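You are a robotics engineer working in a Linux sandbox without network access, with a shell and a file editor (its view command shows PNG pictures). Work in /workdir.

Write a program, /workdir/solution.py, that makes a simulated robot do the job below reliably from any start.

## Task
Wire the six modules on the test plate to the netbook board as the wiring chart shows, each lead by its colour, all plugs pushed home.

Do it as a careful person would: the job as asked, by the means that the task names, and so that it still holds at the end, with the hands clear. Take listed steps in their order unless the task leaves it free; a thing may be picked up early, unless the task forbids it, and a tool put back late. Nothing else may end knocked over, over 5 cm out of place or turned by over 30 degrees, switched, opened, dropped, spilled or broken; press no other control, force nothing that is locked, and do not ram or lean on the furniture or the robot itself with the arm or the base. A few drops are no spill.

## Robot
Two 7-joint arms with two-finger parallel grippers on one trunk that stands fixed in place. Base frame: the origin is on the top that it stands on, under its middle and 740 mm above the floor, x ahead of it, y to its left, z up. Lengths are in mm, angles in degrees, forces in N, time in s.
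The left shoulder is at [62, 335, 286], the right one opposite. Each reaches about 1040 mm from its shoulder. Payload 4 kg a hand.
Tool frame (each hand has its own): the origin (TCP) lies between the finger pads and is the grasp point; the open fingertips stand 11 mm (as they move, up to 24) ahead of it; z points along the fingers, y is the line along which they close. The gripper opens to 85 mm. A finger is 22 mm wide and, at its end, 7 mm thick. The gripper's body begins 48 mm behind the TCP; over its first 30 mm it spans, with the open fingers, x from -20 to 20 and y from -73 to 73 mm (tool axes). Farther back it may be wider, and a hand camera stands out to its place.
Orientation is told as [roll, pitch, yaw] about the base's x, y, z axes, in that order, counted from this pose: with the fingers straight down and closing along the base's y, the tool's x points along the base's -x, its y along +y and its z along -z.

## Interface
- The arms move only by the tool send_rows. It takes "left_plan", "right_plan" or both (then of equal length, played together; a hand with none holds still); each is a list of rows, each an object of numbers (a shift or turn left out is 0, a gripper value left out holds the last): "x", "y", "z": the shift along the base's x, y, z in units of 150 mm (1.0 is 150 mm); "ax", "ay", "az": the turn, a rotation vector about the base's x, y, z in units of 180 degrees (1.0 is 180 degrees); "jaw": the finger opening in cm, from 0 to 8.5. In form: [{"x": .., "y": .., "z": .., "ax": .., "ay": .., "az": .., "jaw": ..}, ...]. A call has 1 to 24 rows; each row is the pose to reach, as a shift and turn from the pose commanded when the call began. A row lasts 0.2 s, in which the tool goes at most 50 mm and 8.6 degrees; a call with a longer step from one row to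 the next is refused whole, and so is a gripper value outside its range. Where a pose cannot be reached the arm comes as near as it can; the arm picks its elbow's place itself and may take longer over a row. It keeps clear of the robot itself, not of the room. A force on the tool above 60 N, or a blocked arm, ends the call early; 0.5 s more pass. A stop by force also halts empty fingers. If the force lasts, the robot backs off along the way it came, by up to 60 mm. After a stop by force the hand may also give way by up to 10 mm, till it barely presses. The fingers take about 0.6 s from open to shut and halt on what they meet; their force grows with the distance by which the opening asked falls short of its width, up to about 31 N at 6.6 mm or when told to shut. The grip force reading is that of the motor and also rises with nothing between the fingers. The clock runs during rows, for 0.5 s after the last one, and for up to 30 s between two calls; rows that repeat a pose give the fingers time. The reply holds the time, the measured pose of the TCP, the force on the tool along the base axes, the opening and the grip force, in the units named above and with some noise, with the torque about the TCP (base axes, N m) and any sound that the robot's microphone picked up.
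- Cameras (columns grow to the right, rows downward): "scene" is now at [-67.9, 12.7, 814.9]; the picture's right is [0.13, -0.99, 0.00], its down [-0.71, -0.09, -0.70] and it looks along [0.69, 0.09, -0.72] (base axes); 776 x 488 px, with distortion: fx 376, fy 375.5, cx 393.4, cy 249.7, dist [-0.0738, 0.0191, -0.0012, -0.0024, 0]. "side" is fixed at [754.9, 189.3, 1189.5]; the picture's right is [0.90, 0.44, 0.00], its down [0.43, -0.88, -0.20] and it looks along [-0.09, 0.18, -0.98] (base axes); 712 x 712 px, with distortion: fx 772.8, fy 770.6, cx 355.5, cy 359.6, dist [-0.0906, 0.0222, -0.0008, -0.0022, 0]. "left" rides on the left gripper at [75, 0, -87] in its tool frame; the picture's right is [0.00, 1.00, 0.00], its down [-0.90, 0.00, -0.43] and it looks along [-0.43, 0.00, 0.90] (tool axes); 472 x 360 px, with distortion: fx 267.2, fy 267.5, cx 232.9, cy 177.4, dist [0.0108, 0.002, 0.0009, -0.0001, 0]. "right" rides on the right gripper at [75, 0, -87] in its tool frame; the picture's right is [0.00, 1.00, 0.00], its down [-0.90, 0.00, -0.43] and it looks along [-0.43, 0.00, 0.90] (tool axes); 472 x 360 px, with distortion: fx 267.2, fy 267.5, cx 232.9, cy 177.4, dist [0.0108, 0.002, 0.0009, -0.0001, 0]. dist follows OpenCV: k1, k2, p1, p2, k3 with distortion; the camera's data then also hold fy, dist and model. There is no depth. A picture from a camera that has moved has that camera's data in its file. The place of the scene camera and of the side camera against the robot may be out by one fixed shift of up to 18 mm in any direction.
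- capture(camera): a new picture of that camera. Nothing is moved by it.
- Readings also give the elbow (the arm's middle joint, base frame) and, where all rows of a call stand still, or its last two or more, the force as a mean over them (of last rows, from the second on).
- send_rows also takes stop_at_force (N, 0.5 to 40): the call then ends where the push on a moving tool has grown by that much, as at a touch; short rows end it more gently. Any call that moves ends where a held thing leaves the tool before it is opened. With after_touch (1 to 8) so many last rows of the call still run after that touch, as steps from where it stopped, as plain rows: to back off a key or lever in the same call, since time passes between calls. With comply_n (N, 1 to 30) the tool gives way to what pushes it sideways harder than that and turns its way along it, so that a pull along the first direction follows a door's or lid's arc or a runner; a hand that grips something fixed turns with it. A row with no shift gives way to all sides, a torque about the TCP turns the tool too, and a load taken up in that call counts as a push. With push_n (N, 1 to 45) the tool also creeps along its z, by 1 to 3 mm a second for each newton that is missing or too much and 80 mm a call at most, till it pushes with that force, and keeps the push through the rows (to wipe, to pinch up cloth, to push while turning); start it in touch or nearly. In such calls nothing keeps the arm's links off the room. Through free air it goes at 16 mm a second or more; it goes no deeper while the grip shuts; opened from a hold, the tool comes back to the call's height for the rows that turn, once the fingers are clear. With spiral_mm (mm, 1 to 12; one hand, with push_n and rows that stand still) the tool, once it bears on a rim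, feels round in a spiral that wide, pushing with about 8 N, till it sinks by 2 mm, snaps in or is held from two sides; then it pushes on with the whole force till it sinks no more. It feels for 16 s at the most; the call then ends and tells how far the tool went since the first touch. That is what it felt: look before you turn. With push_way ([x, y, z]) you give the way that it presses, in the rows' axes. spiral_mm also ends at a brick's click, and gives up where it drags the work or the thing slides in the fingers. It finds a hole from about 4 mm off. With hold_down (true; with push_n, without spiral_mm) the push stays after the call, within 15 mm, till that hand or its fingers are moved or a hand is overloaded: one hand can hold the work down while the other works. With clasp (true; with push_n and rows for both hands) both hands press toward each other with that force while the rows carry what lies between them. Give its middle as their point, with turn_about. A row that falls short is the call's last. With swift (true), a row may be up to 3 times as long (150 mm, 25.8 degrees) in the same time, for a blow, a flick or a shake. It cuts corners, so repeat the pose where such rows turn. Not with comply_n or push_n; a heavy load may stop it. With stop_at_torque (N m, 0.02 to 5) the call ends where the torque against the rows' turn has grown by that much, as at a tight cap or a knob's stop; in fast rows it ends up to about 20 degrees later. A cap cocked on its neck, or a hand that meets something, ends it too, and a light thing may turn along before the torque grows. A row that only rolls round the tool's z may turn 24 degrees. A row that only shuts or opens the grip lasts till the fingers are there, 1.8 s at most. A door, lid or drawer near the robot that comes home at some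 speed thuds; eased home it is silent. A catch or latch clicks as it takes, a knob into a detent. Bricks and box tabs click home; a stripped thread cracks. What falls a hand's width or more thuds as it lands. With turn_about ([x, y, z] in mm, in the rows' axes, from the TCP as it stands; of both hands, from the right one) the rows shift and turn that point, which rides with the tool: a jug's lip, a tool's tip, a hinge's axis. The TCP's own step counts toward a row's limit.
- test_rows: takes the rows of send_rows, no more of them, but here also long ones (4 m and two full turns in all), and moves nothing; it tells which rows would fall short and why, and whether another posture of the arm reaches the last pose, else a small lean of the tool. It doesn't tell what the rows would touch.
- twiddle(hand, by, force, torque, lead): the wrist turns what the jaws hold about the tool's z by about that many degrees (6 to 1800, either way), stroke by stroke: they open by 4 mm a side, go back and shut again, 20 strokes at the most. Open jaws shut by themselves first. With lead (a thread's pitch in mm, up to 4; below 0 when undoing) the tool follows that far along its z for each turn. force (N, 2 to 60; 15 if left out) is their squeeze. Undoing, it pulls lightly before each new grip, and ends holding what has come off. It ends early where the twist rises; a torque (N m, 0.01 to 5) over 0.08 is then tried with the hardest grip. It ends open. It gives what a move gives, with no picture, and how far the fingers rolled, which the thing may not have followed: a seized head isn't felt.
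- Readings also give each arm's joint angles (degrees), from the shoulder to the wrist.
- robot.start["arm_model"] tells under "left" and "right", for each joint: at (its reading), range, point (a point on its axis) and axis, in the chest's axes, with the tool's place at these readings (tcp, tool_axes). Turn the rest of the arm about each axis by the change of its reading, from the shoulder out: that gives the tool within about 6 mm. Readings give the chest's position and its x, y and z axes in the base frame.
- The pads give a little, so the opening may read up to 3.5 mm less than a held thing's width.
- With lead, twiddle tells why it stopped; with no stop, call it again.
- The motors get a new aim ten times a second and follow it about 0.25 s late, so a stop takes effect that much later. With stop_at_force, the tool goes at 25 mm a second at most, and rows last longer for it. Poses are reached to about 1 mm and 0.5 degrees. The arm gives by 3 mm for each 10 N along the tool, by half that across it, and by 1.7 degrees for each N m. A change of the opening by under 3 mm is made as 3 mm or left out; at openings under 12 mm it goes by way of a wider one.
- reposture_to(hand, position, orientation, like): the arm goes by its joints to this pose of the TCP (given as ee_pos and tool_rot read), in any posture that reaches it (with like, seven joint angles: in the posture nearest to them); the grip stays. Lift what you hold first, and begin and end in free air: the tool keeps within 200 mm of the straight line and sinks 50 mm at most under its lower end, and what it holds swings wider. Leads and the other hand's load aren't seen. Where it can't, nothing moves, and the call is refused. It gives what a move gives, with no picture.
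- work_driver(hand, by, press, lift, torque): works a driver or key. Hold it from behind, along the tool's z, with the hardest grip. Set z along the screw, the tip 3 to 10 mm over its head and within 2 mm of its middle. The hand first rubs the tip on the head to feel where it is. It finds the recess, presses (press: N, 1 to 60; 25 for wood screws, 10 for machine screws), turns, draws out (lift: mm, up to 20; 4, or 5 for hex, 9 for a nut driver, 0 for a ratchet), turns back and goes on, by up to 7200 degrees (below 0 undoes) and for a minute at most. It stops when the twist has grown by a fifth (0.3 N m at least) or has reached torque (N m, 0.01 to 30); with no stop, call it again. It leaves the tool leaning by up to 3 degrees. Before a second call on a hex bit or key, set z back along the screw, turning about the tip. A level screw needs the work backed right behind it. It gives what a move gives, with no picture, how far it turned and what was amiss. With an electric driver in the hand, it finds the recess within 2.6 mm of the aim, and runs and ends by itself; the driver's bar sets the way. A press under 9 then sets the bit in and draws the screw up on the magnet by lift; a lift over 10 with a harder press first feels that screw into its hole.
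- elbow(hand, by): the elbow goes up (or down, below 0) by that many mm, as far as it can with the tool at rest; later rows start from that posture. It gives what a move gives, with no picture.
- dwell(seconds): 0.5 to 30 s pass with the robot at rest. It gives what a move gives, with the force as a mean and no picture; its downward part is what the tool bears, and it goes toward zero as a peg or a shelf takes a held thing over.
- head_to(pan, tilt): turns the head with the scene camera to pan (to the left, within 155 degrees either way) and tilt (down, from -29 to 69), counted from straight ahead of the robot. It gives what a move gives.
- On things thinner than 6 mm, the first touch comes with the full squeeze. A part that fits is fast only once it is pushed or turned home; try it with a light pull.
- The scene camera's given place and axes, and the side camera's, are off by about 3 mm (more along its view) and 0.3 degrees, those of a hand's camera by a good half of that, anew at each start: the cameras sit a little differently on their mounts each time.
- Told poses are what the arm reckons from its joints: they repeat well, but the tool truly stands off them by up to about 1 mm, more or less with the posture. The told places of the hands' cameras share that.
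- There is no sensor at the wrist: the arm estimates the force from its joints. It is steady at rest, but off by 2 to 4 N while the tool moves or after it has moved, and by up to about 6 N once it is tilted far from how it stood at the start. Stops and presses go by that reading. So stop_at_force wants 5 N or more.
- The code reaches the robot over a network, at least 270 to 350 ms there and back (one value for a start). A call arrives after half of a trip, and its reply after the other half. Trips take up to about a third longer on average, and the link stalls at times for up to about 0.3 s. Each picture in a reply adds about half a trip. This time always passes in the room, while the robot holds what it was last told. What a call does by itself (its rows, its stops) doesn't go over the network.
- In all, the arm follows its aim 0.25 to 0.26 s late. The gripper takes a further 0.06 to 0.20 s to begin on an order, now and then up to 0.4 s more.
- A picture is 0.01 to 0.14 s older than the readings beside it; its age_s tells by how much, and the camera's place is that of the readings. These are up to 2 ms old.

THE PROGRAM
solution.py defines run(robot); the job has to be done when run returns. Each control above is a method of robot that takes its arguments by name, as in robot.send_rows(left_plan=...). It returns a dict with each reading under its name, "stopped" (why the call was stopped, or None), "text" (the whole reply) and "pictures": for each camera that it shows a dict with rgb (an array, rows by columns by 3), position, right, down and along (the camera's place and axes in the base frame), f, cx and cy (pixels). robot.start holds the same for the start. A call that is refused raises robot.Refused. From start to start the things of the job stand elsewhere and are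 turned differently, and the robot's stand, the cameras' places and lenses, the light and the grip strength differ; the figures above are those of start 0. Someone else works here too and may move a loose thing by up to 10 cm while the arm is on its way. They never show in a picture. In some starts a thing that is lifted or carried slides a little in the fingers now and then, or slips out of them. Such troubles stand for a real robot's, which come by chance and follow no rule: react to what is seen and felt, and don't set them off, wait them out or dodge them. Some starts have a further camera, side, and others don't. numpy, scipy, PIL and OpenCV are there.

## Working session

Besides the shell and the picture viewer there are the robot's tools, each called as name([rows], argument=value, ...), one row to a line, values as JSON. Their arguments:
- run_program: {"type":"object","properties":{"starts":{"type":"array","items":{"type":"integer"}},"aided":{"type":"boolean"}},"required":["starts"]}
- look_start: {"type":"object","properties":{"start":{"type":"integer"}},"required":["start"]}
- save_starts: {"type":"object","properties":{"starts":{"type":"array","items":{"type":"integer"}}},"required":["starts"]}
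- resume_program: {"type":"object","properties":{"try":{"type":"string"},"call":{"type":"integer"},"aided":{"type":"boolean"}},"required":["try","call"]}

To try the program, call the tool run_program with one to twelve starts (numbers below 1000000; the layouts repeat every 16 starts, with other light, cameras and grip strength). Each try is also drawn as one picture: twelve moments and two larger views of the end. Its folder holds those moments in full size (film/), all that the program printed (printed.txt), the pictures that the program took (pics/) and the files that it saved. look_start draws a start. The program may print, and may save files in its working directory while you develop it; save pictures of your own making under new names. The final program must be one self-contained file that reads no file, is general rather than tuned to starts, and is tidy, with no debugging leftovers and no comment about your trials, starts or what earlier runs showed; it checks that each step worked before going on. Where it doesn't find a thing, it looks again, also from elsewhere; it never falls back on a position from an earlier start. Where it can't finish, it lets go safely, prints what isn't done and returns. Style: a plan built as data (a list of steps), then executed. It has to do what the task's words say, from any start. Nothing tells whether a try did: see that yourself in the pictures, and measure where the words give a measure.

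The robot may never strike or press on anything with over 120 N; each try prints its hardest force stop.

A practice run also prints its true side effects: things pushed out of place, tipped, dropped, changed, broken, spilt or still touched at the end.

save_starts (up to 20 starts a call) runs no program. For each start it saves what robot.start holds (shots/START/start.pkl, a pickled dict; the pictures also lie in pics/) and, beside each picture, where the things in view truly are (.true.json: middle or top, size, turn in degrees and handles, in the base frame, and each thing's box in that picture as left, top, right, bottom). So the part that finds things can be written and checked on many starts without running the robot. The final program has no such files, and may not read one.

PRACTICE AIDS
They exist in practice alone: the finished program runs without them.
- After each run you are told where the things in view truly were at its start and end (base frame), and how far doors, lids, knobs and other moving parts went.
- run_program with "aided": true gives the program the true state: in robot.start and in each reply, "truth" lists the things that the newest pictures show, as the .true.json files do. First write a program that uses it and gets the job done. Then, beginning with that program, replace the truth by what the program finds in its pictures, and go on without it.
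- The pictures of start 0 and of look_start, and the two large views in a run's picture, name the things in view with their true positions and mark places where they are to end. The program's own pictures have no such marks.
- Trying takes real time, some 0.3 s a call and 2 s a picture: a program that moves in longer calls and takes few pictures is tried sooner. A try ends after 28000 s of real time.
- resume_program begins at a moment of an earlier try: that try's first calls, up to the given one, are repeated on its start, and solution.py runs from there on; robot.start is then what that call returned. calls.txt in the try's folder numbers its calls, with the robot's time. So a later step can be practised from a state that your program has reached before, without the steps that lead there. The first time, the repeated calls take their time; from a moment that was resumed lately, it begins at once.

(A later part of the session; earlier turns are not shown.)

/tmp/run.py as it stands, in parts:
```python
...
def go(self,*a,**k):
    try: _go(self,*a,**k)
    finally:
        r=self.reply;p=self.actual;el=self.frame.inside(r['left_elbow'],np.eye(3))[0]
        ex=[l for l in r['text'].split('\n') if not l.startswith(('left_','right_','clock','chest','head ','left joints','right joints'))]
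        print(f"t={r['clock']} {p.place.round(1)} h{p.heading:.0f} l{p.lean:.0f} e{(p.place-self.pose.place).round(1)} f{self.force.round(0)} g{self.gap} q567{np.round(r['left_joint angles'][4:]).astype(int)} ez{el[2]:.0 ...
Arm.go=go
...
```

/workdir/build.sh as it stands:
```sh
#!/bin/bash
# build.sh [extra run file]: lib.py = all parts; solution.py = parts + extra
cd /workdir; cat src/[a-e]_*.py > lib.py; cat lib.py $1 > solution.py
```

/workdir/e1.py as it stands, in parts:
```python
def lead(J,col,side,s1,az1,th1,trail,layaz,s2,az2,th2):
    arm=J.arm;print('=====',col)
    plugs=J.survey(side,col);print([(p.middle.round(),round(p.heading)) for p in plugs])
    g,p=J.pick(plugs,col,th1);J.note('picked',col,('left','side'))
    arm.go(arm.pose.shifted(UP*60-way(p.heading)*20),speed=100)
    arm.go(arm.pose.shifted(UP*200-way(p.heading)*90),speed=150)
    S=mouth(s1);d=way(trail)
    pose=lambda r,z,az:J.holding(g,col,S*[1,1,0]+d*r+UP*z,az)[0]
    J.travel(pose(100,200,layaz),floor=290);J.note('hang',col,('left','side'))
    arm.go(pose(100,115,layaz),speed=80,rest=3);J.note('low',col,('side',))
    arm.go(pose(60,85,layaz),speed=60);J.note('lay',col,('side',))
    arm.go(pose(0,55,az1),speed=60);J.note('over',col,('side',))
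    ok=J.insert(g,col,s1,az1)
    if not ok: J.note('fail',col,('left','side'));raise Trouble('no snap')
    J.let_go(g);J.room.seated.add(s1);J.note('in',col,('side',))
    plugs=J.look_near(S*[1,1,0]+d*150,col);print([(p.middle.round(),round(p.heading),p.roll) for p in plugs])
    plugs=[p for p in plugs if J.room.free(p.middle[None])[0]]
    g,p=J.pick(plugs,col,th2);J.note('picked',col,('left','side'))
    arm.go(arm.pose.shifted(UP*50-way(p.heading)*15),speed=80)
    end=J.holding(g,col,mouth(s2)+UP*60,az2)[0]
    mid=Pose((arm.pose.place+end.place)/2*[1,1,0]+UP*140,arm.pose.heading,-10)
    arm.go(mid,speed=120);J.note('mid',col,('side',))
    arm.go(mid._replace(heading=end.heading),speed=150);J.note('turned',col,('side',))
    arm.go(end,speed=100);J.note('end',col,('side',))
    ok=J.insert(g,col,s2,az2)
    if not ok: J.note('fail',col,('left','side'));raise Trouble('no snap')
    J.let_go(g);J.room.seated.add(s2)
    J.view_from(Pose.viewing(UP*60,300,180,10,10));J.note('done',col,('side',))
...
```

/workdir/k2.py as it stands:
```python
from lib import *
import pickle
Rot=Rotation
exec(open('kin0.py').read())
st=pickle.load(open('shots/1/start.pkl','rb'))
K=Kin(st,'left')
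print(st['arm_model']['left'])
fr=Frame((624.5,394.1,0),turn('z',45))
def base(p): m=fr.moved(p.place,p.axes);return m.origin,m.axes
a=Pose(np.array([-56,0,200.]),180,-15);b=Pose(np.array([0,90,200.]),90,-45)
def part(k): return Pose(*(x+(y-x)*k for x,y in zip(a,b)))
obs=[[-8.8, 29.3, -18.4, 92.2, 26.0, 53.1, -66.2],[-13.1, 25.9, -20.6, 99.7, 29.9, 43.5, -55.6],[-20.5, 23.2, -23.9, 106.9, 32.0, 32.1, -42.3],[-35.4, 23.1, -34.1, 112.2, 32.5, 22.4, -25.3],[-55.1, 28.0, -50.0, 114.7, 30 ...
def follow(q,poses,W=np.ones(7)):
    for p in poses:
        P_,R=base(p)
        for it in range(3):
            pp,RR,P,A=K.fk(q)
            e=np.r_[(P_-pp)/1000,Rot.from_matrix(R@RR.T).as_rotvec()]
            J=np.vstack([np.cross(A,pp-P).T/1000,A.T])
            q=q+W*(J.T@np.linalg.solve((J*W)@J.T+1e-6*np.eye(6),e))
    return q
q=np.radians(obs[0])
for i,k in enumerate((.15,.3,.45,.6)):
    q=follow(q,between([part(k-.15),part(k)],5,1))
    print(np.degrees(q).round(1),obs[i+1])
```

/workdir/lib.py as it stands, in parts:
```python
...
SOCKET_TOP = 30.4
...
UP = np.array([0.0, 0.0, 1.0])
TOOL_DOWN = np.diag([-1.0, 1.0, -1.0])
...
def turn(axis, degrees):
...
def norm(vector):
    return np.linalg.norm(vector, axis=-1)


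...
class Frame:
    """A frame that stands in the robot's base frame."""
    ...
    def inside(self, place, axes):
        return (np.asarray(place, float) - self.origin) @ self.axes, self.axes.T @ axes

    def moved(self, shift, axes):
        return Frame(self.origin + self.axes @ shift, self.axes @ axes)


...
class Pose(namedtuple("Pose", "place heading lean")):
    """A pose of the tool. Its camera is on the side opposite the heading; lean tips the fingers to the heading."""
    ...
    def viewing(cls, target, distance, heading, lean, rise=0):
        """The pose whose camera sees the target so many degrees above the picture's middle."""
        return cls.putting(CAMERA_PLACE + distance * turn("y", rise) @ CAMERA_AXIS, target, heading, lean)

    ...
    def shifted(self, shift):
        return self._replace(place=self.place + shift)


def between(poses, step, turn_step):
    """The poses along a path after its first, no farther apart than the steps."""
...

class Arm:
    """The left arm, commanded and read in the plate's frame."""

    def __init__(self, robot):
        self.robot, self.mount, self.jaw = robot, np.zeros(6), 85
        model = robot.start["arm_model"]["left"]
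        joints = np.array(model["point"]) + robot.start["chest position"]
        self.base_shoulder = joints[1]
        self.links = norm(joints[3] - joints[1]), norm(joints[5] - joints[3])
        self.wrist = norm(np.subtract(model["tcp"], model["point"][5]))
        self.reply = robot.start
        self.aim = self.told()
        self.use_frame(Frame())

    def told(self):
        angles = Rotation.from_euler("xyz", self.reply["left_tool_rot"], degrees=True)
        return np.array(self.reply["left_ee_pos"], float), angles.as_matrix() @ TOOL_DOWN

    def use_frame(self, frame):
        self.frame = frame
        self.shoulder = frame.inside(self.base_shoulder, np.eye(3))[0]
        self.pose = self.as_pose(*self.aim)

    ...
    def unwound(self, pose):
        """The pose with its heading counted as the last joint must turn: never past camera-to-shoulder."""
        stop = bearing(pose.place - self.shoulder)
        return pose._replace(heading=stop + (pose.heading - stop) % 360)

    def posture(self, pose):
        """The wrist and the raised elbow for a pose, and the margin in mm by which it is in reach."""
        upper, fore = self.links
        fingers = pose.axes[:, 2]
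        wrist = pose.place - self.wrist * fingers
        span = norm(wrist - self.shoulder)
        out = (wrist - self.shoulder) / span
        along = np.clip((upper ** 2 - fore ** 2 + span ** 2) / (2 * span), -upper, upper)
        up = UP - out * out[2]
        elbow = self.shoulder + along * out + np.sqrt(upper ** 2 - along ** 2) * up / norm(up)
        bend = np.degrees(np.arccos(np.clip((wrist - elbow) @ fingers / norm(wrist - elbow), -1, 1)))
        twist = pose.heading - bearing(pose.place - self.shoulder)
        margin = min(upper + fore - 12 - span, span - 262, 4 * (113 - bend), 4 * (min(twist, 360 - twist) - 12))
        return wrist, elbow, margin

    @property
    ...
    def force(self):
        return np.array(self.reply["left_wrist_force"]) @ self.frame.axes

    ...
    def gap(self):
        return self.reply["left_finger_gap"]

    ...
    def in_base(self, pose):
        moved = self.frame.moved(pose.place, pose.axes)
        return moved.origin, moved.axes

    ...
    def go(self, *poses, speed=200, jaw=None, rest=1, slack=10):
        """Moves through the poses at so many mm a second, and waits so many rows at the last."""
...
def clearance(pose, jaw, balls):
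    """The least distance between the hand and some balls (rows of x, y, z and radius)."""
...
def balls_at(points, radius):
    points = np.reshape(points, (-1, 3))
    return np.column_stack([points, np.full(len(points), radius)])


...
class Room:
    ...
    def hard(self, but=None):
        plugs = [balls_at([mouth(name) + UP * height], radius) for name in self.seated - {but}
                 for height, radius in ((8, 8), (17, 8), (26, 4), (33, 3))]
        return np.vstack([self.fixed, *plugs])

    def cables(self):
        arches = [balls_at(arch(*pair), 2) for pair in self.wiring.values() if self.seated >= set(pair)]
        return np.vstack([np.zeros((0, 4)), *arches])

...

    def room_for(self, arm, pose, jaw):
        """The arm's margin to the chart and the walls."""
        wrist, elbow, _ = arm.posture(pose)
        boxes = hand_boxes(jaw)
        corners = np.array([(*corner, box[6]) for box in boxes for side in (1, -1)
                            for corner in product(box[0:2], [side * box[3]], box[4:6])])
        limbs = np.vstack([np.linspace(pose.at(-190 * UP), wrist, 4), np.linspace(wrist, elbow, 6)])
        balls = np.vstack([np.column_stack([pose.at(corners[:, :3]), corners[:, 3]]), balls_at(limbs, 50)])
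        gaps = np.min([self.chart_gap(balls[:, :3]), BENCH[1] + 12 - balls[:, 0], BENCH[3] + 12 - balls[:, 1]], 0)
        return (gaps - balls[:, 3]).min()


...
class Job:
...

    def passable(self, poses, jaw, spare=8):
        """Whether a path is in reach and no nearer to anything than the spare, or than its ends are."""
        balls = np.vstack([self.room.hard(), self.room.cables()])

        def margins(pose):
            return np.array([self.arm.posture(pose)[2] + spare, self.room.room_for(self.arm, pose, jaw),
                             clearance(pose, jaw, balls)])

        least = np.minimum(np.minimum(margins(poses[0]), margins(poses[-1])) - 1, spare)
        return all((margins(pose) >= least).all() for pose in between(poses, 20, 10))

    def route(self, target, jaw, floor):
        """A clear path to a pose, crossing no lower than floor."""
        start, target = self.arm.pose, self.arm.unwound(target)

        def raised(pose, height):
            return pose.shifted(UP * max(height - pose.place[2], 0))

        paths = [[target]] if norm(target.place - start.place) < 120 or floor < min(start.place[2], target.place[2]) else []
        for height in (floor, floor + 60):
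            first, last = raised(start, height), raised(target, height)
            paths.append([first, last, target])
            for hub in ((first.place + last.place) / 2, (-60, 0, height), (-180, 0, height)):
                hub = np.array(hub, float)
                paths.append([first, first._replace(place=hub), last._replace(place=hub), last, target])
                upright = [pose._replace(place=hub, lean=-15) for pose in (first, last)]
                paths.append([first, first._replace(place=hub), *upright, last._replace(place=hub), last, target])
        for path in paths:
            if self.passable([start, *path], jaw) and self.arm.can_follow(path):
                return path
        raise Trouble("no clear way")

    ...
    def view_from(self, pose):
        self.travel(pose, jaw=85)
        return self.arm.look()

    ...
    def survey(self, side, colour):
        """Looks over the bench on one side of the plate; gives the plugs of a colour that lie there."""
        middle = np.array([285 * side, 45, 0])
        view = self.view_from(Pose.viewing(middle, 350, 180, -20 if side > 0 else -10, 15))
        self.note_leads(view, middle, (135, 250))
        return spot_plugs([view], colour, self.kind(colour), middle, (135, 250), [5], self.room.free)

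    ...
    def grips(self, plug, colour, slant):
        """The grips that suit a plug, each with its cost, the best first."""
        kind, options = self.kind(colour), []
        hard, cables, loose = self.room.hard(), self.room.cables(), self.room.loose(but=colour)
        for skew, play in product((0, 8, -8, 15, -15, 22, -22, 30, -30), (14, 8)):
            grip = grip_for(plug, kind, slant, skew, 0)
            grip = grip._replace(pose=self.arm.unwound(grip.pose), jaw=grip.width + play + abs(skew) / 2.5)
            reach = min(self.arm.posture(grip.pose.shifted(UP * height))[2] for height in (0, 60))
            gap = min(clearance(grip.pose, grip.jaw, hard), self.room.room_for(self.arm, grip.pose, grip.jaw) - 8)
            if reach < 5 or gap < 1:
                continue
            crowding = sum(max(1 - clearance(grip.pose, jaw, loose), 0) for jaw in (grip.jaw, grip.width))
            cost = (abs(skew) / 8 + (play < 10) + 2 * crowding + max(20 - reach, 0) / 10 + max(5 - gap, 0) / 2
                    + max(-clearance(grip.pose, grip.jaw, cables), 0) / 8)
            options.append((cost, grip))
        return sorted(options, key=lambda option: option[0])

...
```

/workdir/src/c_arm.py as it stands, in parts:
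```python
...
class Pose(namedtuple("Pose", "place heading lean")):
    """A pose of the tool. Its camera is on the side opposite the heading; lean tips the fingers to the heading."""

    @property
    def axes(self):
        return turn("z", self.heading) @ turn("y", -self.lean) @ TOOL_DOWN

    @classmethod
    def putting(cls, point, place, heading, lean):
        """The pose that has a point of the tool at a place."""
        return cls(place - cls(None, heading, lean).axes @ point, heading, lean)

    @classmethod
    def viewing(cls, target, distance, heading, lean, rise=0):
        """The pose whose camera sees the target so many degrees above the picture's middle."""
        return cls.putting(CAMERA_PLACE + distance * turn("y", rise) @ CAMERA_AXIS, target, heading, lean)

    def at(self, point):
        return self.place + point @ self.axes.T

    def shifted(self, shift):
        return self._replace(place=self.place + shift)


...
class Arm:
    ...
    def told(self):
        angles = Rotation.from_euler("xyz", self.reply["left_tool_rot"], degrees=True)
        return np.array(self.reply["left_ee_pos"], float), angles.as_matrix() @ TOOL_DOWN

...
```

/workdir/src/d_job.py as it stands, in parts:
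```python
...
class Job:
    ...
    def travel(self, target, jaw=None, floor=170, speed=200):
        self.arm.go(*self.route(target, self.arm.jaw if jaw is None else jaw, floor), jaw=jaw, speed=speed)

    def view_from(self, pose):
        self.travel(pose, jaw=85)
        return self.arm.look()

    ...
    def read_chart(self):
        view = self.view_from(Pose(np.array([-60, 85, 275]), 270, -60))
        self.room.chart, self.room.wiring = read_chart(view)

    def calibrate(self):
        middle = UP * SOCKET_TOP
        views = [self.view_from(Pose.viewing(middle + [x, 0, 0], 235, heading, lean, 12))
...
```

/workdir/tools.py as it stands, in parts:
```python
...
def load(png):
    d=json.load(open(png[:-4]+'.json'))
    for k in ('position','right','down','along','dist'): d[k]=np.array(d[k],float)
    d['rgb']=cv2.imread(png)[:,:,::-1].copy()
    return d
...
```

```bash
cd /workdir
python3 - <<'EOF'
import re
s=open('src/c_arm.py').read()
s=s.replace('''class Arm:
    """The left arm, commanded and read in the plate's frame."""

    def __init__(self, robot):
        self.robot, self.mount, self.jaw = robot, np.zeros(6), 85
        model = robot.start["arm_model"]["left"]
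        joints = np.array(model["point"]) + robot.start["chest position"]
        self.base_shoulder = joints[1]
        self.links = norm(joints[3] - joints[1]), norm(joints[5] - joints[3])
        self.wrist = norm(np.subtract(model["tcp"], model["point"][5]))
        self.reply = robot.start
''','''Posture = namedtuple("Posture", "wrist elbow margin")      # margin: by how many mm the pose is in reach


class Chain:
    """The arm's joints, in the base frame and in radians."""

    def __init__(self, start):
        model, chest = start["arm_model"]["left"], np.array(start["chest position"])
        self.zero, self.range = np.radians(model["at"]), np.radians(model["range"])
        self.points, self.tcp = model["point"] + chest, model["tcp"] + chest
        self.axes = model["axis"] / norm(np.array(model["axis"]))[:, None]
        self.tool = Rotation.from_matrix(np.transpose(model["tool_axes"])).as_matrix()

    def forward(self, angles):
        """The tool's place and axes, and each joint's place and axis."""
        swings = Rotation.from_rotvec(self.axes * (angles - self.zero)[:, None]).as_matrix()
        total, shift, points, axes = np.eye(3), np.zeros(3), [], []
        for point, axis, swing in zip(self.points, self.axes, swings):
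            points.append(total @ point + shift)
            axes.append(total @ axis)
            total = total @ swing
            shift = points[-1] - total @ point
        return total @ self.tcp + shift, total @ self.tool, np.array(points), np.array(axes)

    def step(self, angles, place, axes):
        """The angles at a pose near by, reached as the robot does it: by the least motion of the joints."""
        for _ in range(2):
            tcp, tool, points, hinges = self.forward(angles)
            error = np.append((place - tcp) / 300, Rotation.from_matrix(axes @ tool.T).as_rotvec())
            slopes = np.hstack([np.cross(hinges, tcp - points) / 300, hinges])
            angles = angles + slopes @ np.linalg.solve(slopes.T @ slopes + 1e-3 * np.eye(6), error)
        return angles


class Arm:
    """The left arm, commanded and read in the plate's frame."""

    def __init__(self, robot):
        self.robot, self.mount, self.jaw = robot, np.zeros(6), 85
        self.chain = Chain(robot.start)
        shoulder, elbow, wrist = self.chain.points[1::2]
        self.links = norm(elbow - shoulder), norm(wrist - elbow), norm(self.chain.tcp - wrist)
        self.reply = robot.start
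''')
s=s.replace("frame.inside(self.base_shoulder, np.eye(3))[0]","frame.inside(self.chain.points[1], np.eye(3))[0]")
s=s.replace('''        """The wrist and the raised elbow for a pose, and the margin in mm by which it is in reach."""
        upper, fore = self.links
        fingers = pose.axes[:, 2]
        wrist = pose.place - self.wrist * fingers
''','''        """The posture for a pose with the elbow at its highest."""
        upper, fore, hand = self.links
        fingers = pose.axes[:, 2]
        wrist = pose.place - hand * fingers
''')
s=s.replace('''        return wrist, elbow, margin
''','''        return Posture(wrist, elbow, margin)

    def postures(self, path):
        """The postures that the arm would pass through on a path from where it is."""
        angles = np.radians(self.reply["left_joint angles"])
        for pose in path:
            angles = self.chain.step(angles, *self.in_base(pose))
            _, elbow, wrist = self.frame.inside(self.chain.forward(angles)[2][1::2], np.eye(3))[0]
            play = np.degrees(min((angles - self.chain.range[:, 0]).min(), (self.chain.range[:, 1] - angles).min()))
            yield Posture(wrist, elbow, min(self.posture(pose).margin, 4 * (play - 2)))

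    def raise_elbow(self):
        """Brings the elbow back up if it has swung to one side."""
        elbow = self.frame.inside(self.reply["left_elbow"], np.eye(3))[0]
        if norm(elbow - self.posture(self.pose).elbow) > 45:
            self.reply = self.robot.elbow(hand="left", by=100)
''')
s=s.replace('''    def room_for(self, arm, pose, jaw):
        """The arm's margin to the chart and the walls."""
        wrist, elbow, _ = arm.posture(pose)
''','''    def room_for(self, pose, jaw, posture):
        """The arm's margin to the chart and the walls."""
        wrist, elbow, _ = posture
''')
s=s.replace("balls_at(limbs, 50)])","balls_at(limbs, 50),\n                           balls_at(elbow, 90)])")
open('src/c_arm.py','w').write(s)
s=open('src/d_job.py').read()
a=s.index("    def passable");b=s.index("    def route")
s=s[:a]+'''    def passable(self, poses, jaw, spare=8):
        """Whether a path is in reach and no nearer to anything than the spare, or than its ends are."""
        balls = np.vstack([self.room.hard(), self.room.cables()])

        def margins(pose, posture):
            return np.array([posture.margin + spare, self.room.room_for(pose, jaw, posture), clearance(pose, jaw, balls)])

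        path = [self.arm.pose, *between([self.arm.pose, *poses], 20, 6)]
        postures = self.arm.postures(path)
        ends = np.minimum(margins(path[0], next(postures)), margins(path[-1], self.arm.posture(path[-1])))
        least = np.minimum(ends - [12, 2, 1], spare)
        return all((margins(*pair) >= least).all() for pair in zip(path[1:], postures))

'''+s[b:]
s=s.replace("self.passable([start, *path], jaw)","self.passable(path, jaw)")
s=s.replace('''                upright = [pose._replace(place=hub, lean=-15) for pose in (first, last)]
                paths.append([first, first._replace(place=hub), *upright, last._replace(place=hub), last, target])
''','''                for lean in (-10, 15):
                    upright = [pose._replace(place=hub, lean=lean) for pose in (first, last)]
                    paths.append([first, *upright, last, target])
                    paths.append([first, first._replace(place=hub), *upright, last._replace(place=hub), last, target])
''')
s=s.replace("self.arm.posture(grip.pose.shifted(UP * height))[2]","self.arm.posture(grip.pose.shifted(UP * height)).margin")
s=s.replace("self.room.room_for(self.arm, grip.pose, grip.jaw) - 8)","self.room.room_for(grip.pose, grip.jaw, self.arm.posture(grip.pose)) - 8)")
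s=s.replace('''        middle = np.array([285 * side, 45, 0])
        view = self.view_from(Pose.viewing(middle, 350, 180, -20 if side > 0 else -10, 15))
''','''        middle = np.array([285 * side, 45, 0])
        view = self.view_from(Pose.viewing(middle, 350, 180, -20 if side > 0 else -10, 15))
        self.arm.raise_elbow()
''')
open('src/d_job.py','w').write(s)
s=open('dev.py').read()
s=s.replace("ez{el[2]:.0f}/{self.posture(p)[1][2]:.0f}","el{(el-self.posture(p)[1])[1]:.0f}/{el[1]:.0f}")
open('dev.py','w').write(s)
EOF
cat dev.py e1.py > /tmp/run.py; ./build.sh /tmp/run.py
cat > fake.py <<'EOF'
# offline kinematic stand-in for route tests
from lib import *
import pickle
class Fake:
    class Refused(Exception): pass
    def __init__(s,n):
        s.start=pickle.load(open(f'shots/{n}/start.pkl','rb'));s.c=Chain(s.start);s.q=np.radians(s.start['left_joint angles']);s.t=0
        a=Rotation.from_euler('xyz',s.start['left_tool_rot'],degrees=True)
        s.p=np.array(s.start['left_ee_pos'],float);s.R=a.as_matrix()@TOOL_DOWN;s.log=[]
    def test_rows(s,**k): return {'text':'ok'}
    def rep(s):
        P=s.c.forward(s.q)[2]
        return {'left_ee_pos':s.p,'left_tool_rot':Rotation.from_matrix(s.R@TOOL_DOWN).as_euler('xyz',degrees=True),'left_joint angles':np.degrees(s.q),'left_elbow':P[3],'stopped':None,'text':'','clock':round(s.t,1),'left_wrist_force':[0,0,0],'left_finger_gap':85}
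    def send_rows(s,left_plan,**k):
        p0,R0=s.p,s.R
        for r in left_plan:
            s.p=p0+150*np.array([r['x'],r['y'],r['z']]);s.R=Rotation.from_rotvec(180*np.array([r['ax'],r['ay'],r['az']]),degrees=True).as_matrix()@R0
            s.q=s.c.step(s.c.step(s.q,s.p,s.R),s.p,s.R);s.log.append((s.q,s.c.forward(s.q)[2][3]));s.t+=.2
        s.t+=.8
        return s.rep()
    def elbow(s,**k):
        for i in range(200):
            tcp,tool,P,A=s.c.forward(s.q);J=np.hstack([np.cross(A,tcp-P)/300,A]).T;n=np.linalg.svd(J)[2][-1]
            g=np.cross(A[:3],P[3]-P[:3])[:,2]@n[:3];s.q=s.c.step(s.q+n*np.clip(g*.001,-.02,.02),s.p,s.R)
        return s.rep()
EOF
cat > k3.py <<'EOF'
from fake import *
import time
exec(open('dev.py').read())
r=Fake(1);J=Job(r);arm=J.arm;arm.use_frame(Frame((624.5,394.1,0),turn('z',45)));J.room.chart=np.array([-13.5,207,1.])
arm.look=lambda:None
arm.go(arm.pose.shifted(UP*40));arm.go(arm.unwound(Pose(np.array([-30,20,320]),270,-10)))
middle=UP*SOCKET_TOP
for x,h,l in ((-50, 270, -15), (50, 270, 5), (0, 270, 30), (0, 180, -15), (0, 90, -45), (-50, 90, -10)):
    t=time.time();J.view_from(Pose.viewing(middle+[x,0,0],235,h,l,12));print(round(time.time()-t,2),max(arm.frame.inside(e,np.eye(3))[0][1] for q,e in r.log).round());r.log=[]
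for side in (-1,1):
    J.view_from(Pose.viewing(np.array([285*side,45,0]),350,180,-20 if side>0 else -10,15));arm.raise_elbow()
EOF
python3 k3.py
```

```text
t=1.2 [ 19.3 300.2 325.2] h315 l0 e[0. 0. 0.] f[0. 0. 0.] g85 q567[  -4   82 -138] el-18/322  
t=3.8 [-30.  20. 320.] h270 l-10 e[ 0. -0.  0.] f[0. 0. 0.] g85 q567[   8   97 -133] el4/187  
t=6.2 [-50.  -55.9 161.8] h270 l-15 e[-0.  0.  0.] f[0. 0. 0.] g85 q567[  10   85 -143] el2/103  
0.03 322.0
t=7.8 [ 50.   -7.6 173. ] h270 l5 e[ 0. -0.  0.] f[0. 0. 0.] g85 q567[   1   69 -126] el16/205  
0.02 205.0
t=9.6 [  0.   53.4 162.9] h270 l30 e[ 0. -0.  0.] f[0. 0. 0.] g85 q567[-20  40 -97] el71/356  
0.02 356.0
t=13.2 [-55.9  -0.  161.8] h180 l-15 e[-0. -0.  0.] f[0. 0. 0.] g85 q567[ 33  49 -73] el39/232  
0.05 340.0
t=20.0 [ -0.  114.1 116.2] h90 l-45 e[-0.  0.  0.] f[0. 0. 0.] g85 q567[109 -62 -38] el-53/290  
0.44 293.0
t=22.0 [-50.   44.2 166.2] h90 l-10 e[ 0. -0.  0.] f[0. 0. 0.] g85 q567[147 -57 -97] el-76/166  
0.02 264.0Traceback (most recent call last):
  File "/workdir/k3.py", line 11, in <module>
    J.view_from(Pose.viewing(np.array([285*side,45,0]),350,180,-20 if side>0 else -10,15));arm.raise_elbow()
    ~~~~~~~~~~~^^^^^^^^^^^^^^^^^^^^^^^^^^^^^^^^^^^^^^^^^^^^^^^^^^^^^^^^^^^^^^^^^^^^^^^^^^^
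  File "/workdir/lib.py", line 801, in view_from
    self.travel(pose, jaw=85)
    ~~~~~~~~~~~^^^^^^^^^^^^^^
  File "/workdir/lib.py", line 798, in travel
    self.arm.go(*self.route(target, self.arm.jaw if jaw is None else jaw, floor), jaw=jaw, speed=speed)
                 ~~~~~~~~~~^^^^^^^^^^^^^^^^^^^^^^^^^^^^^^^^^^^^^^^^^^^^^^^^^^^^^
  File "/workdir/lib.py", line 795, in route
    raise Trouble("no clear way")
lib.Trouble: no clear way
```

```bash
cd /workdir && cat > k4.py <<'EOF'
from fake import *
r=Fake(1);J=Job(r);arm=J.arm;arm.use_frame(Frame((624.5,394.1,0),turn('z',45)));c=arm.chain
N=Pose(np.array([-30,0,280.]),225,0)
arm.go(arm.pose.shifted(UP*40));arm.go(N);arm.reply=r.elbow();q0=r.q.copy()
def swivel(q):
    s,e,w=arm.frame.inside(c.forward(q)[2][1::2],np.eye(3))[0];o=(w-s)/norm(w-s);a=UP-o*o[2];b=e-s;b=b-o*(b@o)
    return np.degrees(np.arctan2(np.cross(b,a)@o,a@b)),e
def setsw(q,pose,tgt):
    for i in range(100):
        tcp,tool,P,A=c.forward(q);Jm=np.hstack([np.cross(A,tcp-P)/300,A]).T;n=np.linalg.svd(Jm)[2][-1]
        s0=swivel(q)[0];d=(swivel(q+1e-3*n)[0]-s0)/1e-3
        q=c.step(q+n*np.clip((tgt-s0)/d,-.05,.05),*arm.in_base(pose))
    return q
def sim(q,poses):
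    ey=0;j6=200;j5=0;j7=0
    for p in between(poses,15,3):
        q=c.step(q,*arm.in_base(p));s,e=swivel(q);d=np.degrees(q);ey=max(ey,e[1]);j6=min(j6,d[5]);j5=max(j5,d[4],key=abs);j7=max(j7,d[6],key=abs)
    return q,f"sw{s:4.0f} ey{ey:4.0f} ez{e[2]:4.0f} j6min{j6:4.0f} end{d[5]:4.0f} j5{j5:5.0f} j7{j7:5.0f}"
T=[('ins CAM',-100,72,50,270,35),('ins A180',-32,58,50,180,35),('ins DRV',100,0,50,270,35),('ins TP',-100,-72,50,270,40),('ins TP90',-100,-72,50,90,40),('ins SPK0',-100,0,50,10,35),
('pickBL',-330,230,10,270,-55),('pickBL2',-205,100,10,270,-55),('pickBR',250,200,10,270,-55),('pickF',0,-160,10,90,-50),('pickFR',100,-150,10,90,-50),('pickFL',-250,-100,10,90,-55),('pickL',-230,70,10,10,-50),('pickR',230,0,10,180,-50),('pickFFR',300,-50,10,100,-55)]
for name,x,y,z,h,l in T:
    out=[]
    for sw in (0,-15,-30):
        q=setsw(q0,N,sw);t=Pose(np.array([x,y,z*1.]),h,l)
        q,s=sim(q,[N,N._replace(heading=h),t.shifted(UP*150),t]);out.append(s)
    print(f'{name:8}',' | '.join(out))
EOF
python3 k4.py
```

```text
ins CAM  sw  12 ey 335 ez 599 j6min  23 end  23 j5  -77 j7 -126 | sw  -9 ey 275 ez 603 j6min  43 end  43 j5  -86 j7 -117 | sw -24 ey 223 ez 581 j6min  57 end  57 j5  -90 j7 -108
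ins A180 sw  12 ey 225 ez 451 j6min  82 end  92 j5   -7 j7  -82 | sw  -6 ey 187 ez 455 j6min  82 end  94 j5  -21 j7  -73 | sw -22 ey 153 ez 445 j6min  84 end  98 j5  -34 j7  -64
ins DRV  sw   8 ey 281 ez 521 j6min  42 end  42 j5  -41 j7 -126 | sw -10 ey 223 ez 520 j6min  52 end  52 j5  -61 j7 -117 | sw -27 ey 171 ez 500 j6min  64 end  64 j5  -76 j7 -108
ins TP   sw  35 ey 331 ez 527 j6min   1 end   1 j5  -77 j7 -126 | sw  -3 ey 226 ez 580 j6min  37 end  37 j5  -97 j7 -117 | sw -22 ey 169 ez 560 j6min  53 end  54 j5 -101 j7 -108
ins TP90 sw  18 ey 251 ez 369 j6min  82 end 111 j5   35 j7  -82 | sw  -0 ey 216 ez 373 j6min  82 end 109 j5   19 j7  -73 | sw -17 ey 182 ez 370 j6min  82 end 108 j5  -26 j7  -64
ins SPK0 sw  19 ey 276 ez 574 j6min  53 end  53 j5   80 j7  110 | sw   2 ey 245 ez 590 j6min  37 end  37 j5   70 j7  120 | sw -14 ey 214 ez 582 j6min  25 end  25 j5   52 j7  128
pickBL   sw  -8 ey 203 ez 498 j6min  59 end  59 j5   13 j7 -168 | sw -26 ey 164 ez 472 j6min  59 end  59 j5  -20 j7 -149 | sw -46 ey 122 ez 414 j6min  65 end  65 j5  -33 j7 -128
pickBL2  sw -14 ey 203 ez 444 j6min  82 end  83 j5   13 j7 -156 | sw -32 ey 164 ez 415 j6min  83 end  83 j5  -20 j7 -142 | sw -52 ey 122 ez 365 j6min  86 end  86 j5  -33 j7 -128
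pickBR   sw 163 ey 281 ez -39 j6min  53 end 163 j5   30 j7 -131 | sw  91 ey 444 ez 247 j6min  83 end 112 j5  -34 j7 -137 | sw-120 ey 494 ez 192 j6min  86 end  99 j5  -68 j7 -165
pickF    sw  51 ey 340 ez 392 j6min   8 end   8 j5   17 j7  -82 | sw  45 ey 315 ez 410 j6min   9 end   9 j5  -30 j7   99 | sw  32 ey 274 ez 445 j6min  16 end  16 j5  -67 j7  133
pickFR   sw  52 ey 333 ez 361 j6min  26 end  26 j5   17 j7  -82 | sw  37 ey 294 ez 398 j6min  28 end  28 j5  -27 j7   97 | sw  19 ey 244 ez 427 j6min  35 end  35 j5  -55 j7  113
pickFL   sw  49 ey 357 ez 388 j6min -46 end -46 j5   17 j7  -82 | sw  72 ey 378 ez 285 j6min -46 end -46 j5  -47 j7   96 | sw   9 ey 293 ez 485 j6min  20 end  63 j5 -144 j7  199
pickL    sw  48 ey 374 ez 407 j6min  66 end  66 j5   29 j7  123 | sw  28 ey 314 ez 460 j6min  65 end  65 j5   14 j7  141 | sw  12 ey 257 ez 484 j6min  69 end  69 j5  -26 j7  155
pickR    sw -39 ey 220 ez 415 j6min   1 end   1 j5   40 j7  -92 | sw -40 ey 183 ez 414 j6min   1 end   1 j5  -13 j7  -73 | sw -40 ey 144 ez 413 j6min   1 end   1 j5  -26 j7  -64
pickFFR  sw  55 ey 344 ez 265 j6min  53 end  56 j5   16 j7   85 | sw  32 ey 310 ez 281 j6min  55 end  57 j5  -29 j7   90 | sw  13 ey 282 ez 290 j6min  59 end  60 j5  -51 j7   93
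```

```bash
cd /workdir && python3 - <<'EOF'
s=open('src/c_arm.py').read()
a=s.index("    def raise_elbow");b=s.index("    @property\n    def actual")
s=s[:a]+'''    def tidy(self):
        """Undoes the drift of elbow and wrist, which leaves the elbow a little to the front, away from the wall."""
        wrist, top, _ = self.posture(self.pose)
        out = (wrist - self.shoulder) / norm(wrist - self.shoulder)
        goal = self.frame.moved(self.shoulder + Rotation.from_rotvec(out * ELBOW_SWING, degrees=True).apply(
            top - self.shoulder), np.eye(3)).origin
        now = np.radians(self.reply["left_joint angles"])
        angles = self.chain.reach(*self.aim, goal, np.radians(180 - self.pose.heading))
        if np.degrees(abs(angles - now)).max() > 12:
            place, axes = self.aim
            turned = Rotation.from_matrix(axes @ TOOL_DOWN).as_euler("xyz", degrees=True)
            self.reply = self.robot.reposture_to(hand="left", position=place.tolist(), orientation=turned.tolist(),
                                                 like=np.degrees(angles).tolist())

'''+s[b:]
s=s.replace('''        return angles


class Arm''','''        return angles

    def reach(self, place, axes, elbow, twist):
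        """The angles with the tool at a pose and the elbow at a place, with the wrist bent downward."""
        def misfit(angles):
            tcp, tool, points, _ = self.forward(angles)
            return np.concatenate([tcp - place, 300 * (tool - axes).ravel(), 0.1 * (points[3] - elbow)])

        return least_squares(misfit, [0, 0.6, 0, 1.4, 0, 1.2, twist - 1]).x


class Arm''')
s=s.replace('''Posture = namedtuple''','''ELBOW_SWING = 15
Posture = namedtuple''')
open('src/c_arm.py','w').write(s)
s=open('src/d_job.py').read()
s=s.replace("self.arm.raise_elbow()","self.arm.tidy()")
s=s.replace("((-50, 270, -15), (50, 270, 5), (0, 270, 30), (0, 180, -15), (0, 90, -45), (-50, 90, -10))","((-50, 270, -15), (50, 270, 5), (0, 270, 30), (0, 180, -15), (-30, 90, 0), (0, 180, 15))")
s=s.replace('''        self.room.chart, self.room.wiring = read_chart(view)
''','''        self.room.chart, self.room.wiring = read_chart(view)
        self.travel(Pose(np.array([-30, 0, 280]), 250, -5))
        self.arm.tidy()
''')
open('src/d_job.py','w').write(s)
s=open('fake.py').read()
s+='''    def reposture_to(s,like,**k):
        print('REPOST',np.degrees(s.q).round(),np.round(like));s.q=np.radians(like);return s.rep()
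'''
open('fake.py','w').write(s)
s=open('dev.py').read()
s+='''_tidy=Arm.tidy
def tidy(self):
    a=self.reply;_tidy(self);b=self.reply
    if a is not b: print('TIDY',a['clock'],b['clock'],a['left_joint angles'],b['left_joint angles'],np.round(self.told()[0]-self.aim[0],1))
Arm.tidy=tidy
'''
open('dev.py','w').write(s)
s=open('k3.py').read()
s=s.replace("(0, 90, -45), (-50, 90, -10)","(-30, 90, 0), (0, 180, 15)").replace("raise_elbow","tidy").replace("middle=UP","J.travel(Pose(np.array([-30, 0, 280]), 250, -5));arm.tidy()\nmiddle=UP")
open('k3.py','w').write(s)
EOF
cat dev.py e1.py > /tmp/run.py; ./build.sh /tmp/run.py; python3 k3.py
```

```text
t=1.2 [ 19.3 300.2 325.2] h315 l0 e[0. 0. 0.] f[0. 0. 0.] g85 q567[  -4   82 -138] el-18/322  
t=3.8 [-30.  20. 320.] h270 l-10 e[ 0. -0.  0.] f[0. 0. 0.] g85 q567[   8   97 -133] el4/187  
t=5.4 [-30.  -0. 280.] h250 l-5 e[ 0. -0.  0.] f[0. 0. 0.] g85 q567[   8   85 -116] el12/202  
REPOST [  -5.   36.   -7.   62.    8.   85. -116.] [  10.   36.   24.   63.   -9.   85. -104.]
TIDY 5.4 5.4 [  -5.26897282   35.68345015   -6.58076495   61.84770661    8.3935428
   84.83879599 -116.07058213] [   9.9034648    36.15206479   23.96469878   62.70439473   -9.0701084
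   84.95043247 -104.09227287] [0. 0. 0.]
t=7.6 [-50.  -55.9 161.8] h270 l-15 e[-0.  0.  0.] f[0. 0. 0.] g85 q567[ -11   86 -130] el-42/59  
0.02 322.0
t=9.2 [ 50.   -7.6 173. ] h270 l5 e[ 0. -0.  0.] f[0. 0. 0.] g85 q567[ -21   71 -112] el-44/145  
0.02 145.0
t=11.0 [  0.   53.4 162.9] h270 l30 e[ 0. -0.  0.] f[0. 0. 0.] g85 q567[-45  49 -77] el-13/272  
0.02 272.0
t=14.6 [-55.9  -0.  161.8] h180 l-15 e[-0. -0.  0.] f[0. 0. 0.] g85 q567[ 11  44 -55] el-10/183  
0.04 259.0
t=18.0 [-30.   20.  171.8] h90 l-0 e[-0.  0.  0.] f[0. 0. 0.] g85 q567[16 65 39] el48/247  
0.04 248.0
t=21.4 [ 17.3  -0.  172.2] h180 l15 e[ 0. -0.  0.] f[0. 0. 0.] g85 q567[ -5  91 -34] el10/181  
0.04 237.0
t=24.4 [-340.5   45.   251.2] h180 l-10 e[ 0. -0.  0.] f[0. 0. 0.] g85 q567[ 13  61 -87] el1/320  
REPOST [ 25.   5. -11. 113.  13.  61. -87.] [103.  11.  78. 115.  -1.  59. -69.]
TIDY 24.4 24.4 [ 25.41733136   5.41073237 -11.00707294 112.98114994  12.53708401
  60.77477875 -87.41036149] [102.71627648  10.7913214   78.4365276  114.92455833  -1.38525729
  59.4008214  -69.13301329] [0. 0. 0.]
t=28.2 [186.8  45.  237.7] h180 l-20 e[-0. -0.  0.] f[0. 0. 0.] g85 q567[-32  67 -12] el-96/109  
REPOST [  5.  51.  50.  55. -32.  67. -12.] [ -6.  46.  21.  55.  -7.  63. -24.]
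TIDY 28.2 28.2 [  4.73432187  50.65717126  49.75263955  55.47215297 -32.29036153
  67.36775205 -11.59682635] [ -5.89692536  45.97767802  20.93656027  54.75605623  -6.82145497
  63.10169345 -24.48082763] [0. 0. 0.]
```

```bash
cd /workdir && python3 - <<'EOF'
s=open('src/d_job.py').read()
s=s.replace('''        self.travel(Pose(np.array([-30, 0, 280]), 250, -5))
        self.arm.tidy()
''','''        self.recentre()
''')
s=s.replace("        self.arm.tidy()\n","")
s=s.replace('''    def view_from(''','''    def recentre(self):
        self.travel(Pose(np.array([-30, 0, 260]), 225, 0))
        self.arm.tidy()

    def view_from(''')
open('src/d_job.py','w').write(s)
s=open('e1.py').read()
s=s.replace("    plugs=J.survey","    J.recentre();plugs=J.survey")
open('e1.py','w').write(s)
EOF
cat dev.py e1.py > /tmp/run.py; ./build.sh /tmp/run.py
```

```text
(no output)
```

run_program(starts=[1], aided=true)

```text
start 1: the program crashed; ended at 112 s after 76 calls; force stops 0; side effects: none; picture: runs/013_start1/film.png
truly, at the start (base frame, mm): white lead middle [830.0, 602.0, 2.0]; white plug middle [899.0, 490.0, 5.0], turned 32.0 degrees; white plug middle [760.0, 714.0, 5.0], turned 32.0 degrees; green lead middle [368.0, 246.0, 2.0]; green plug middle [470.0, 159.0, 6.0], turned 50.0 degrees; green plug middle [265.0, 332.0, 6.0], turned 50.0 degrees; blue lead middle [774.0, 559.0, 2.0]; blue plug middle [868.0, 467.0, 5.0], turned 46.0 degrees; blue plug middle [680.0, 650.0, 5.0], turned 46.0 degrees; yellow lead middle [489.0, 249.0, 2.0]; yellow plug middle [578.0, 152.0, 6.0], turned 43.0 degrees; yellow plug middle [399.0, 346.0, 6.0], turned 43.0 degrees; orange lead middle [406.0, 256.0, 2.0]; orange plug middle [505.0, 169.0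, 5.0], turned 49.0 degrees; orange plug middle [306.0, 342.0, 5.0], turned 49.0 degrees; red lead middle [730.0, 660.0, 2.0]
truly, at the end (base frame, mm): white lead middle [830.0, 602.0, 2.0]; white plug middle [899.0, 490.0, 5.0], turned 32.0 degrees; white plug middle [760.0, 714.0, 5.0], turned 32.0 degrees; green lead middle [366.0, 245.0, 2.0]; green plug middle [470.0, 159.0, 6.0], turned 51.0 degrees; green plug middle [263.0, 331.0, 6.0], turned 51.0 degrees; blue lead middle [774.0, 559.0, 2.0]; blue plug middle [868.0, 467.0, 5.0], turned 46.0 degrees; blue plug middle [680.0, 650.0, 5.0], turned 46.0 degrees; yellow lead middle [489.0, 249.0, 2.0]; yellow plug middle [578.0, 152.0, 6.0], turned 43.0 degrees; yellow plug middle [399.0, 346.0, 6.0], turned 43.0 degrees; orange lead middle [743.0, 394.0, 83.0]; orange plug middle [771.0, 340.0, 17.0], turned 30.0 degrees; orange plug middle [695.0, 465.0, 38.0], turned 44.0 degrees; red lead middle [730.0, 660.0, 2.0]
q567[-45  50 -78] el-6/253 
  NOTE over side 
   TRUTH [  65.9 -141.2   17.3] yaw -15.0 tilt 17 [-1.0, 35.0]
   TRUTH [99.3 -0.5 66.2] yaw -1.0 tilt 2 [48.0, 84.0]
t=90.8 [99.8 18.2 73.5] h270 l32 e[-0.2 -0.5  1.4] f[ 1. -0.  3.] g17.1 q567[-46  48 -76] el-4/252 
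t=92.2 [100.2  18.2  72.2] h270 l32 e[-0.1 -1.2  1.6] f[ 1. -1.  4.] g17.1 q567[-46  48 -76] el-4/253 
t=93.6 [100.1  18.4  72.1] h270 l33 e[ 0.1 -1.8  1.7] f[ 2. -3.  3.] g17.1 q567[-46  48 -75] el-3/254 
t=95.0 [100.1  18.4  72.1] h270 l33 e[ 0.3 -2.4  1.9] f[ 2. -3.  3.] g17.1 q567[-46  48 -75] el-3/254 
  NOTE hover left 
t=96.8 [100.6  18.6  70. ] h270 l33 e[ 0.8 -2.2  6.8] f[ 0. -2. 10.] g17.1 q567[-47  48 -75] el-3/255 
   push 7.0 sunk -1.2 of 10.4 [-2.   0.8  6.5] [ 0.6 -0.7] False
t=98.0 [100.7  18.7  69.4] h270 l33 e[ 0.8 -2.2  8.7] f[-1. -1. 12.] g17.1 q567[-47  48 -75] el-2/256 
   push 9.5 sunk -0.6 of 10.4 [-3.4  1.3  8.8] [ 0.7 -0.7] False
t=99.2 [100.8  18.9  67.8] h270 l33 e[ 0.9 -2.   9.6] f[-2. -1. 13.] g17.1 q567[-47  48 -74] el-1/257 
   push 12.0 sunk 1.0 of 10.4 [-4.2  1.8 10.1] [ 0.8 -0.5] False
t=100.4 [100.8  18.7  65.1] h270 l33 e[ 1.  -2.2  9.4] f[-2. -1. 14.] g17.1 q567[-47  48 -74] el-1/256  heard: snap
   push 14.5 sunk 3.7 of 10.4 [-4.5  2.2 11.1] [ 0.8 -0.7] True
t=101.7 [100.7  18.7  65.1] h270 l33 e[-0.1  0.  -0. ] f[ 1. -1.  1.] g17.1 q567[-47  48 -74] el-2/256 
t=103.5 [100.8  18.6  65.1] h270 l33 e[-0.1 -0.1  0. ] f[ 1. -0.  1.] g30.7 q567[-47  48 -74] el-1/256 
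t=105.5 [100.6  51.5 115.8] h270 l33 e[-0.4  0.2  0.3] f[ 1. -0. -1.] g30.7 q567[-45  53 -76] el-6/276 
  NOTE in side 
   TRUTH [  65.2 -141.9   17.3] yaw -15.0 tilt 19 [-1.0, 35.0]
   TRUTH [100.    0.2  38.2] yaw -1.0 tilt 1 [20.0, 56.0]
t=111.7 [  5.1 -89.5 176.3] h135 l-25 e[-0.4 -0.4  0.9] f[1. 1. 0.] g85.2 q567[ 9 31 -6] el17/206 
[]
Traceback (most recent call last):
  File "solution.py", line 1021, in run
    lead(J,'orange',-1,'DRIVE',270,32,255,262,'F',270,40)
    ~~~~^^^^^^^^^^^^^^^^^^^^^^^^^^^^^^^^^^^^^^^^^^^^^^^^^
  File "solution.py", line 1008, in lead
    g,p=J.pick(plugs,col,th2);J.note('picked',col,('left','side'))
        ~~~~~~^^^^^^^^^^^^^^^
  File "solution.py", line 917, in pick
    raise Trouble("no plug can be gripped")
<run_path>.Trouble: no plug can be gripped
```

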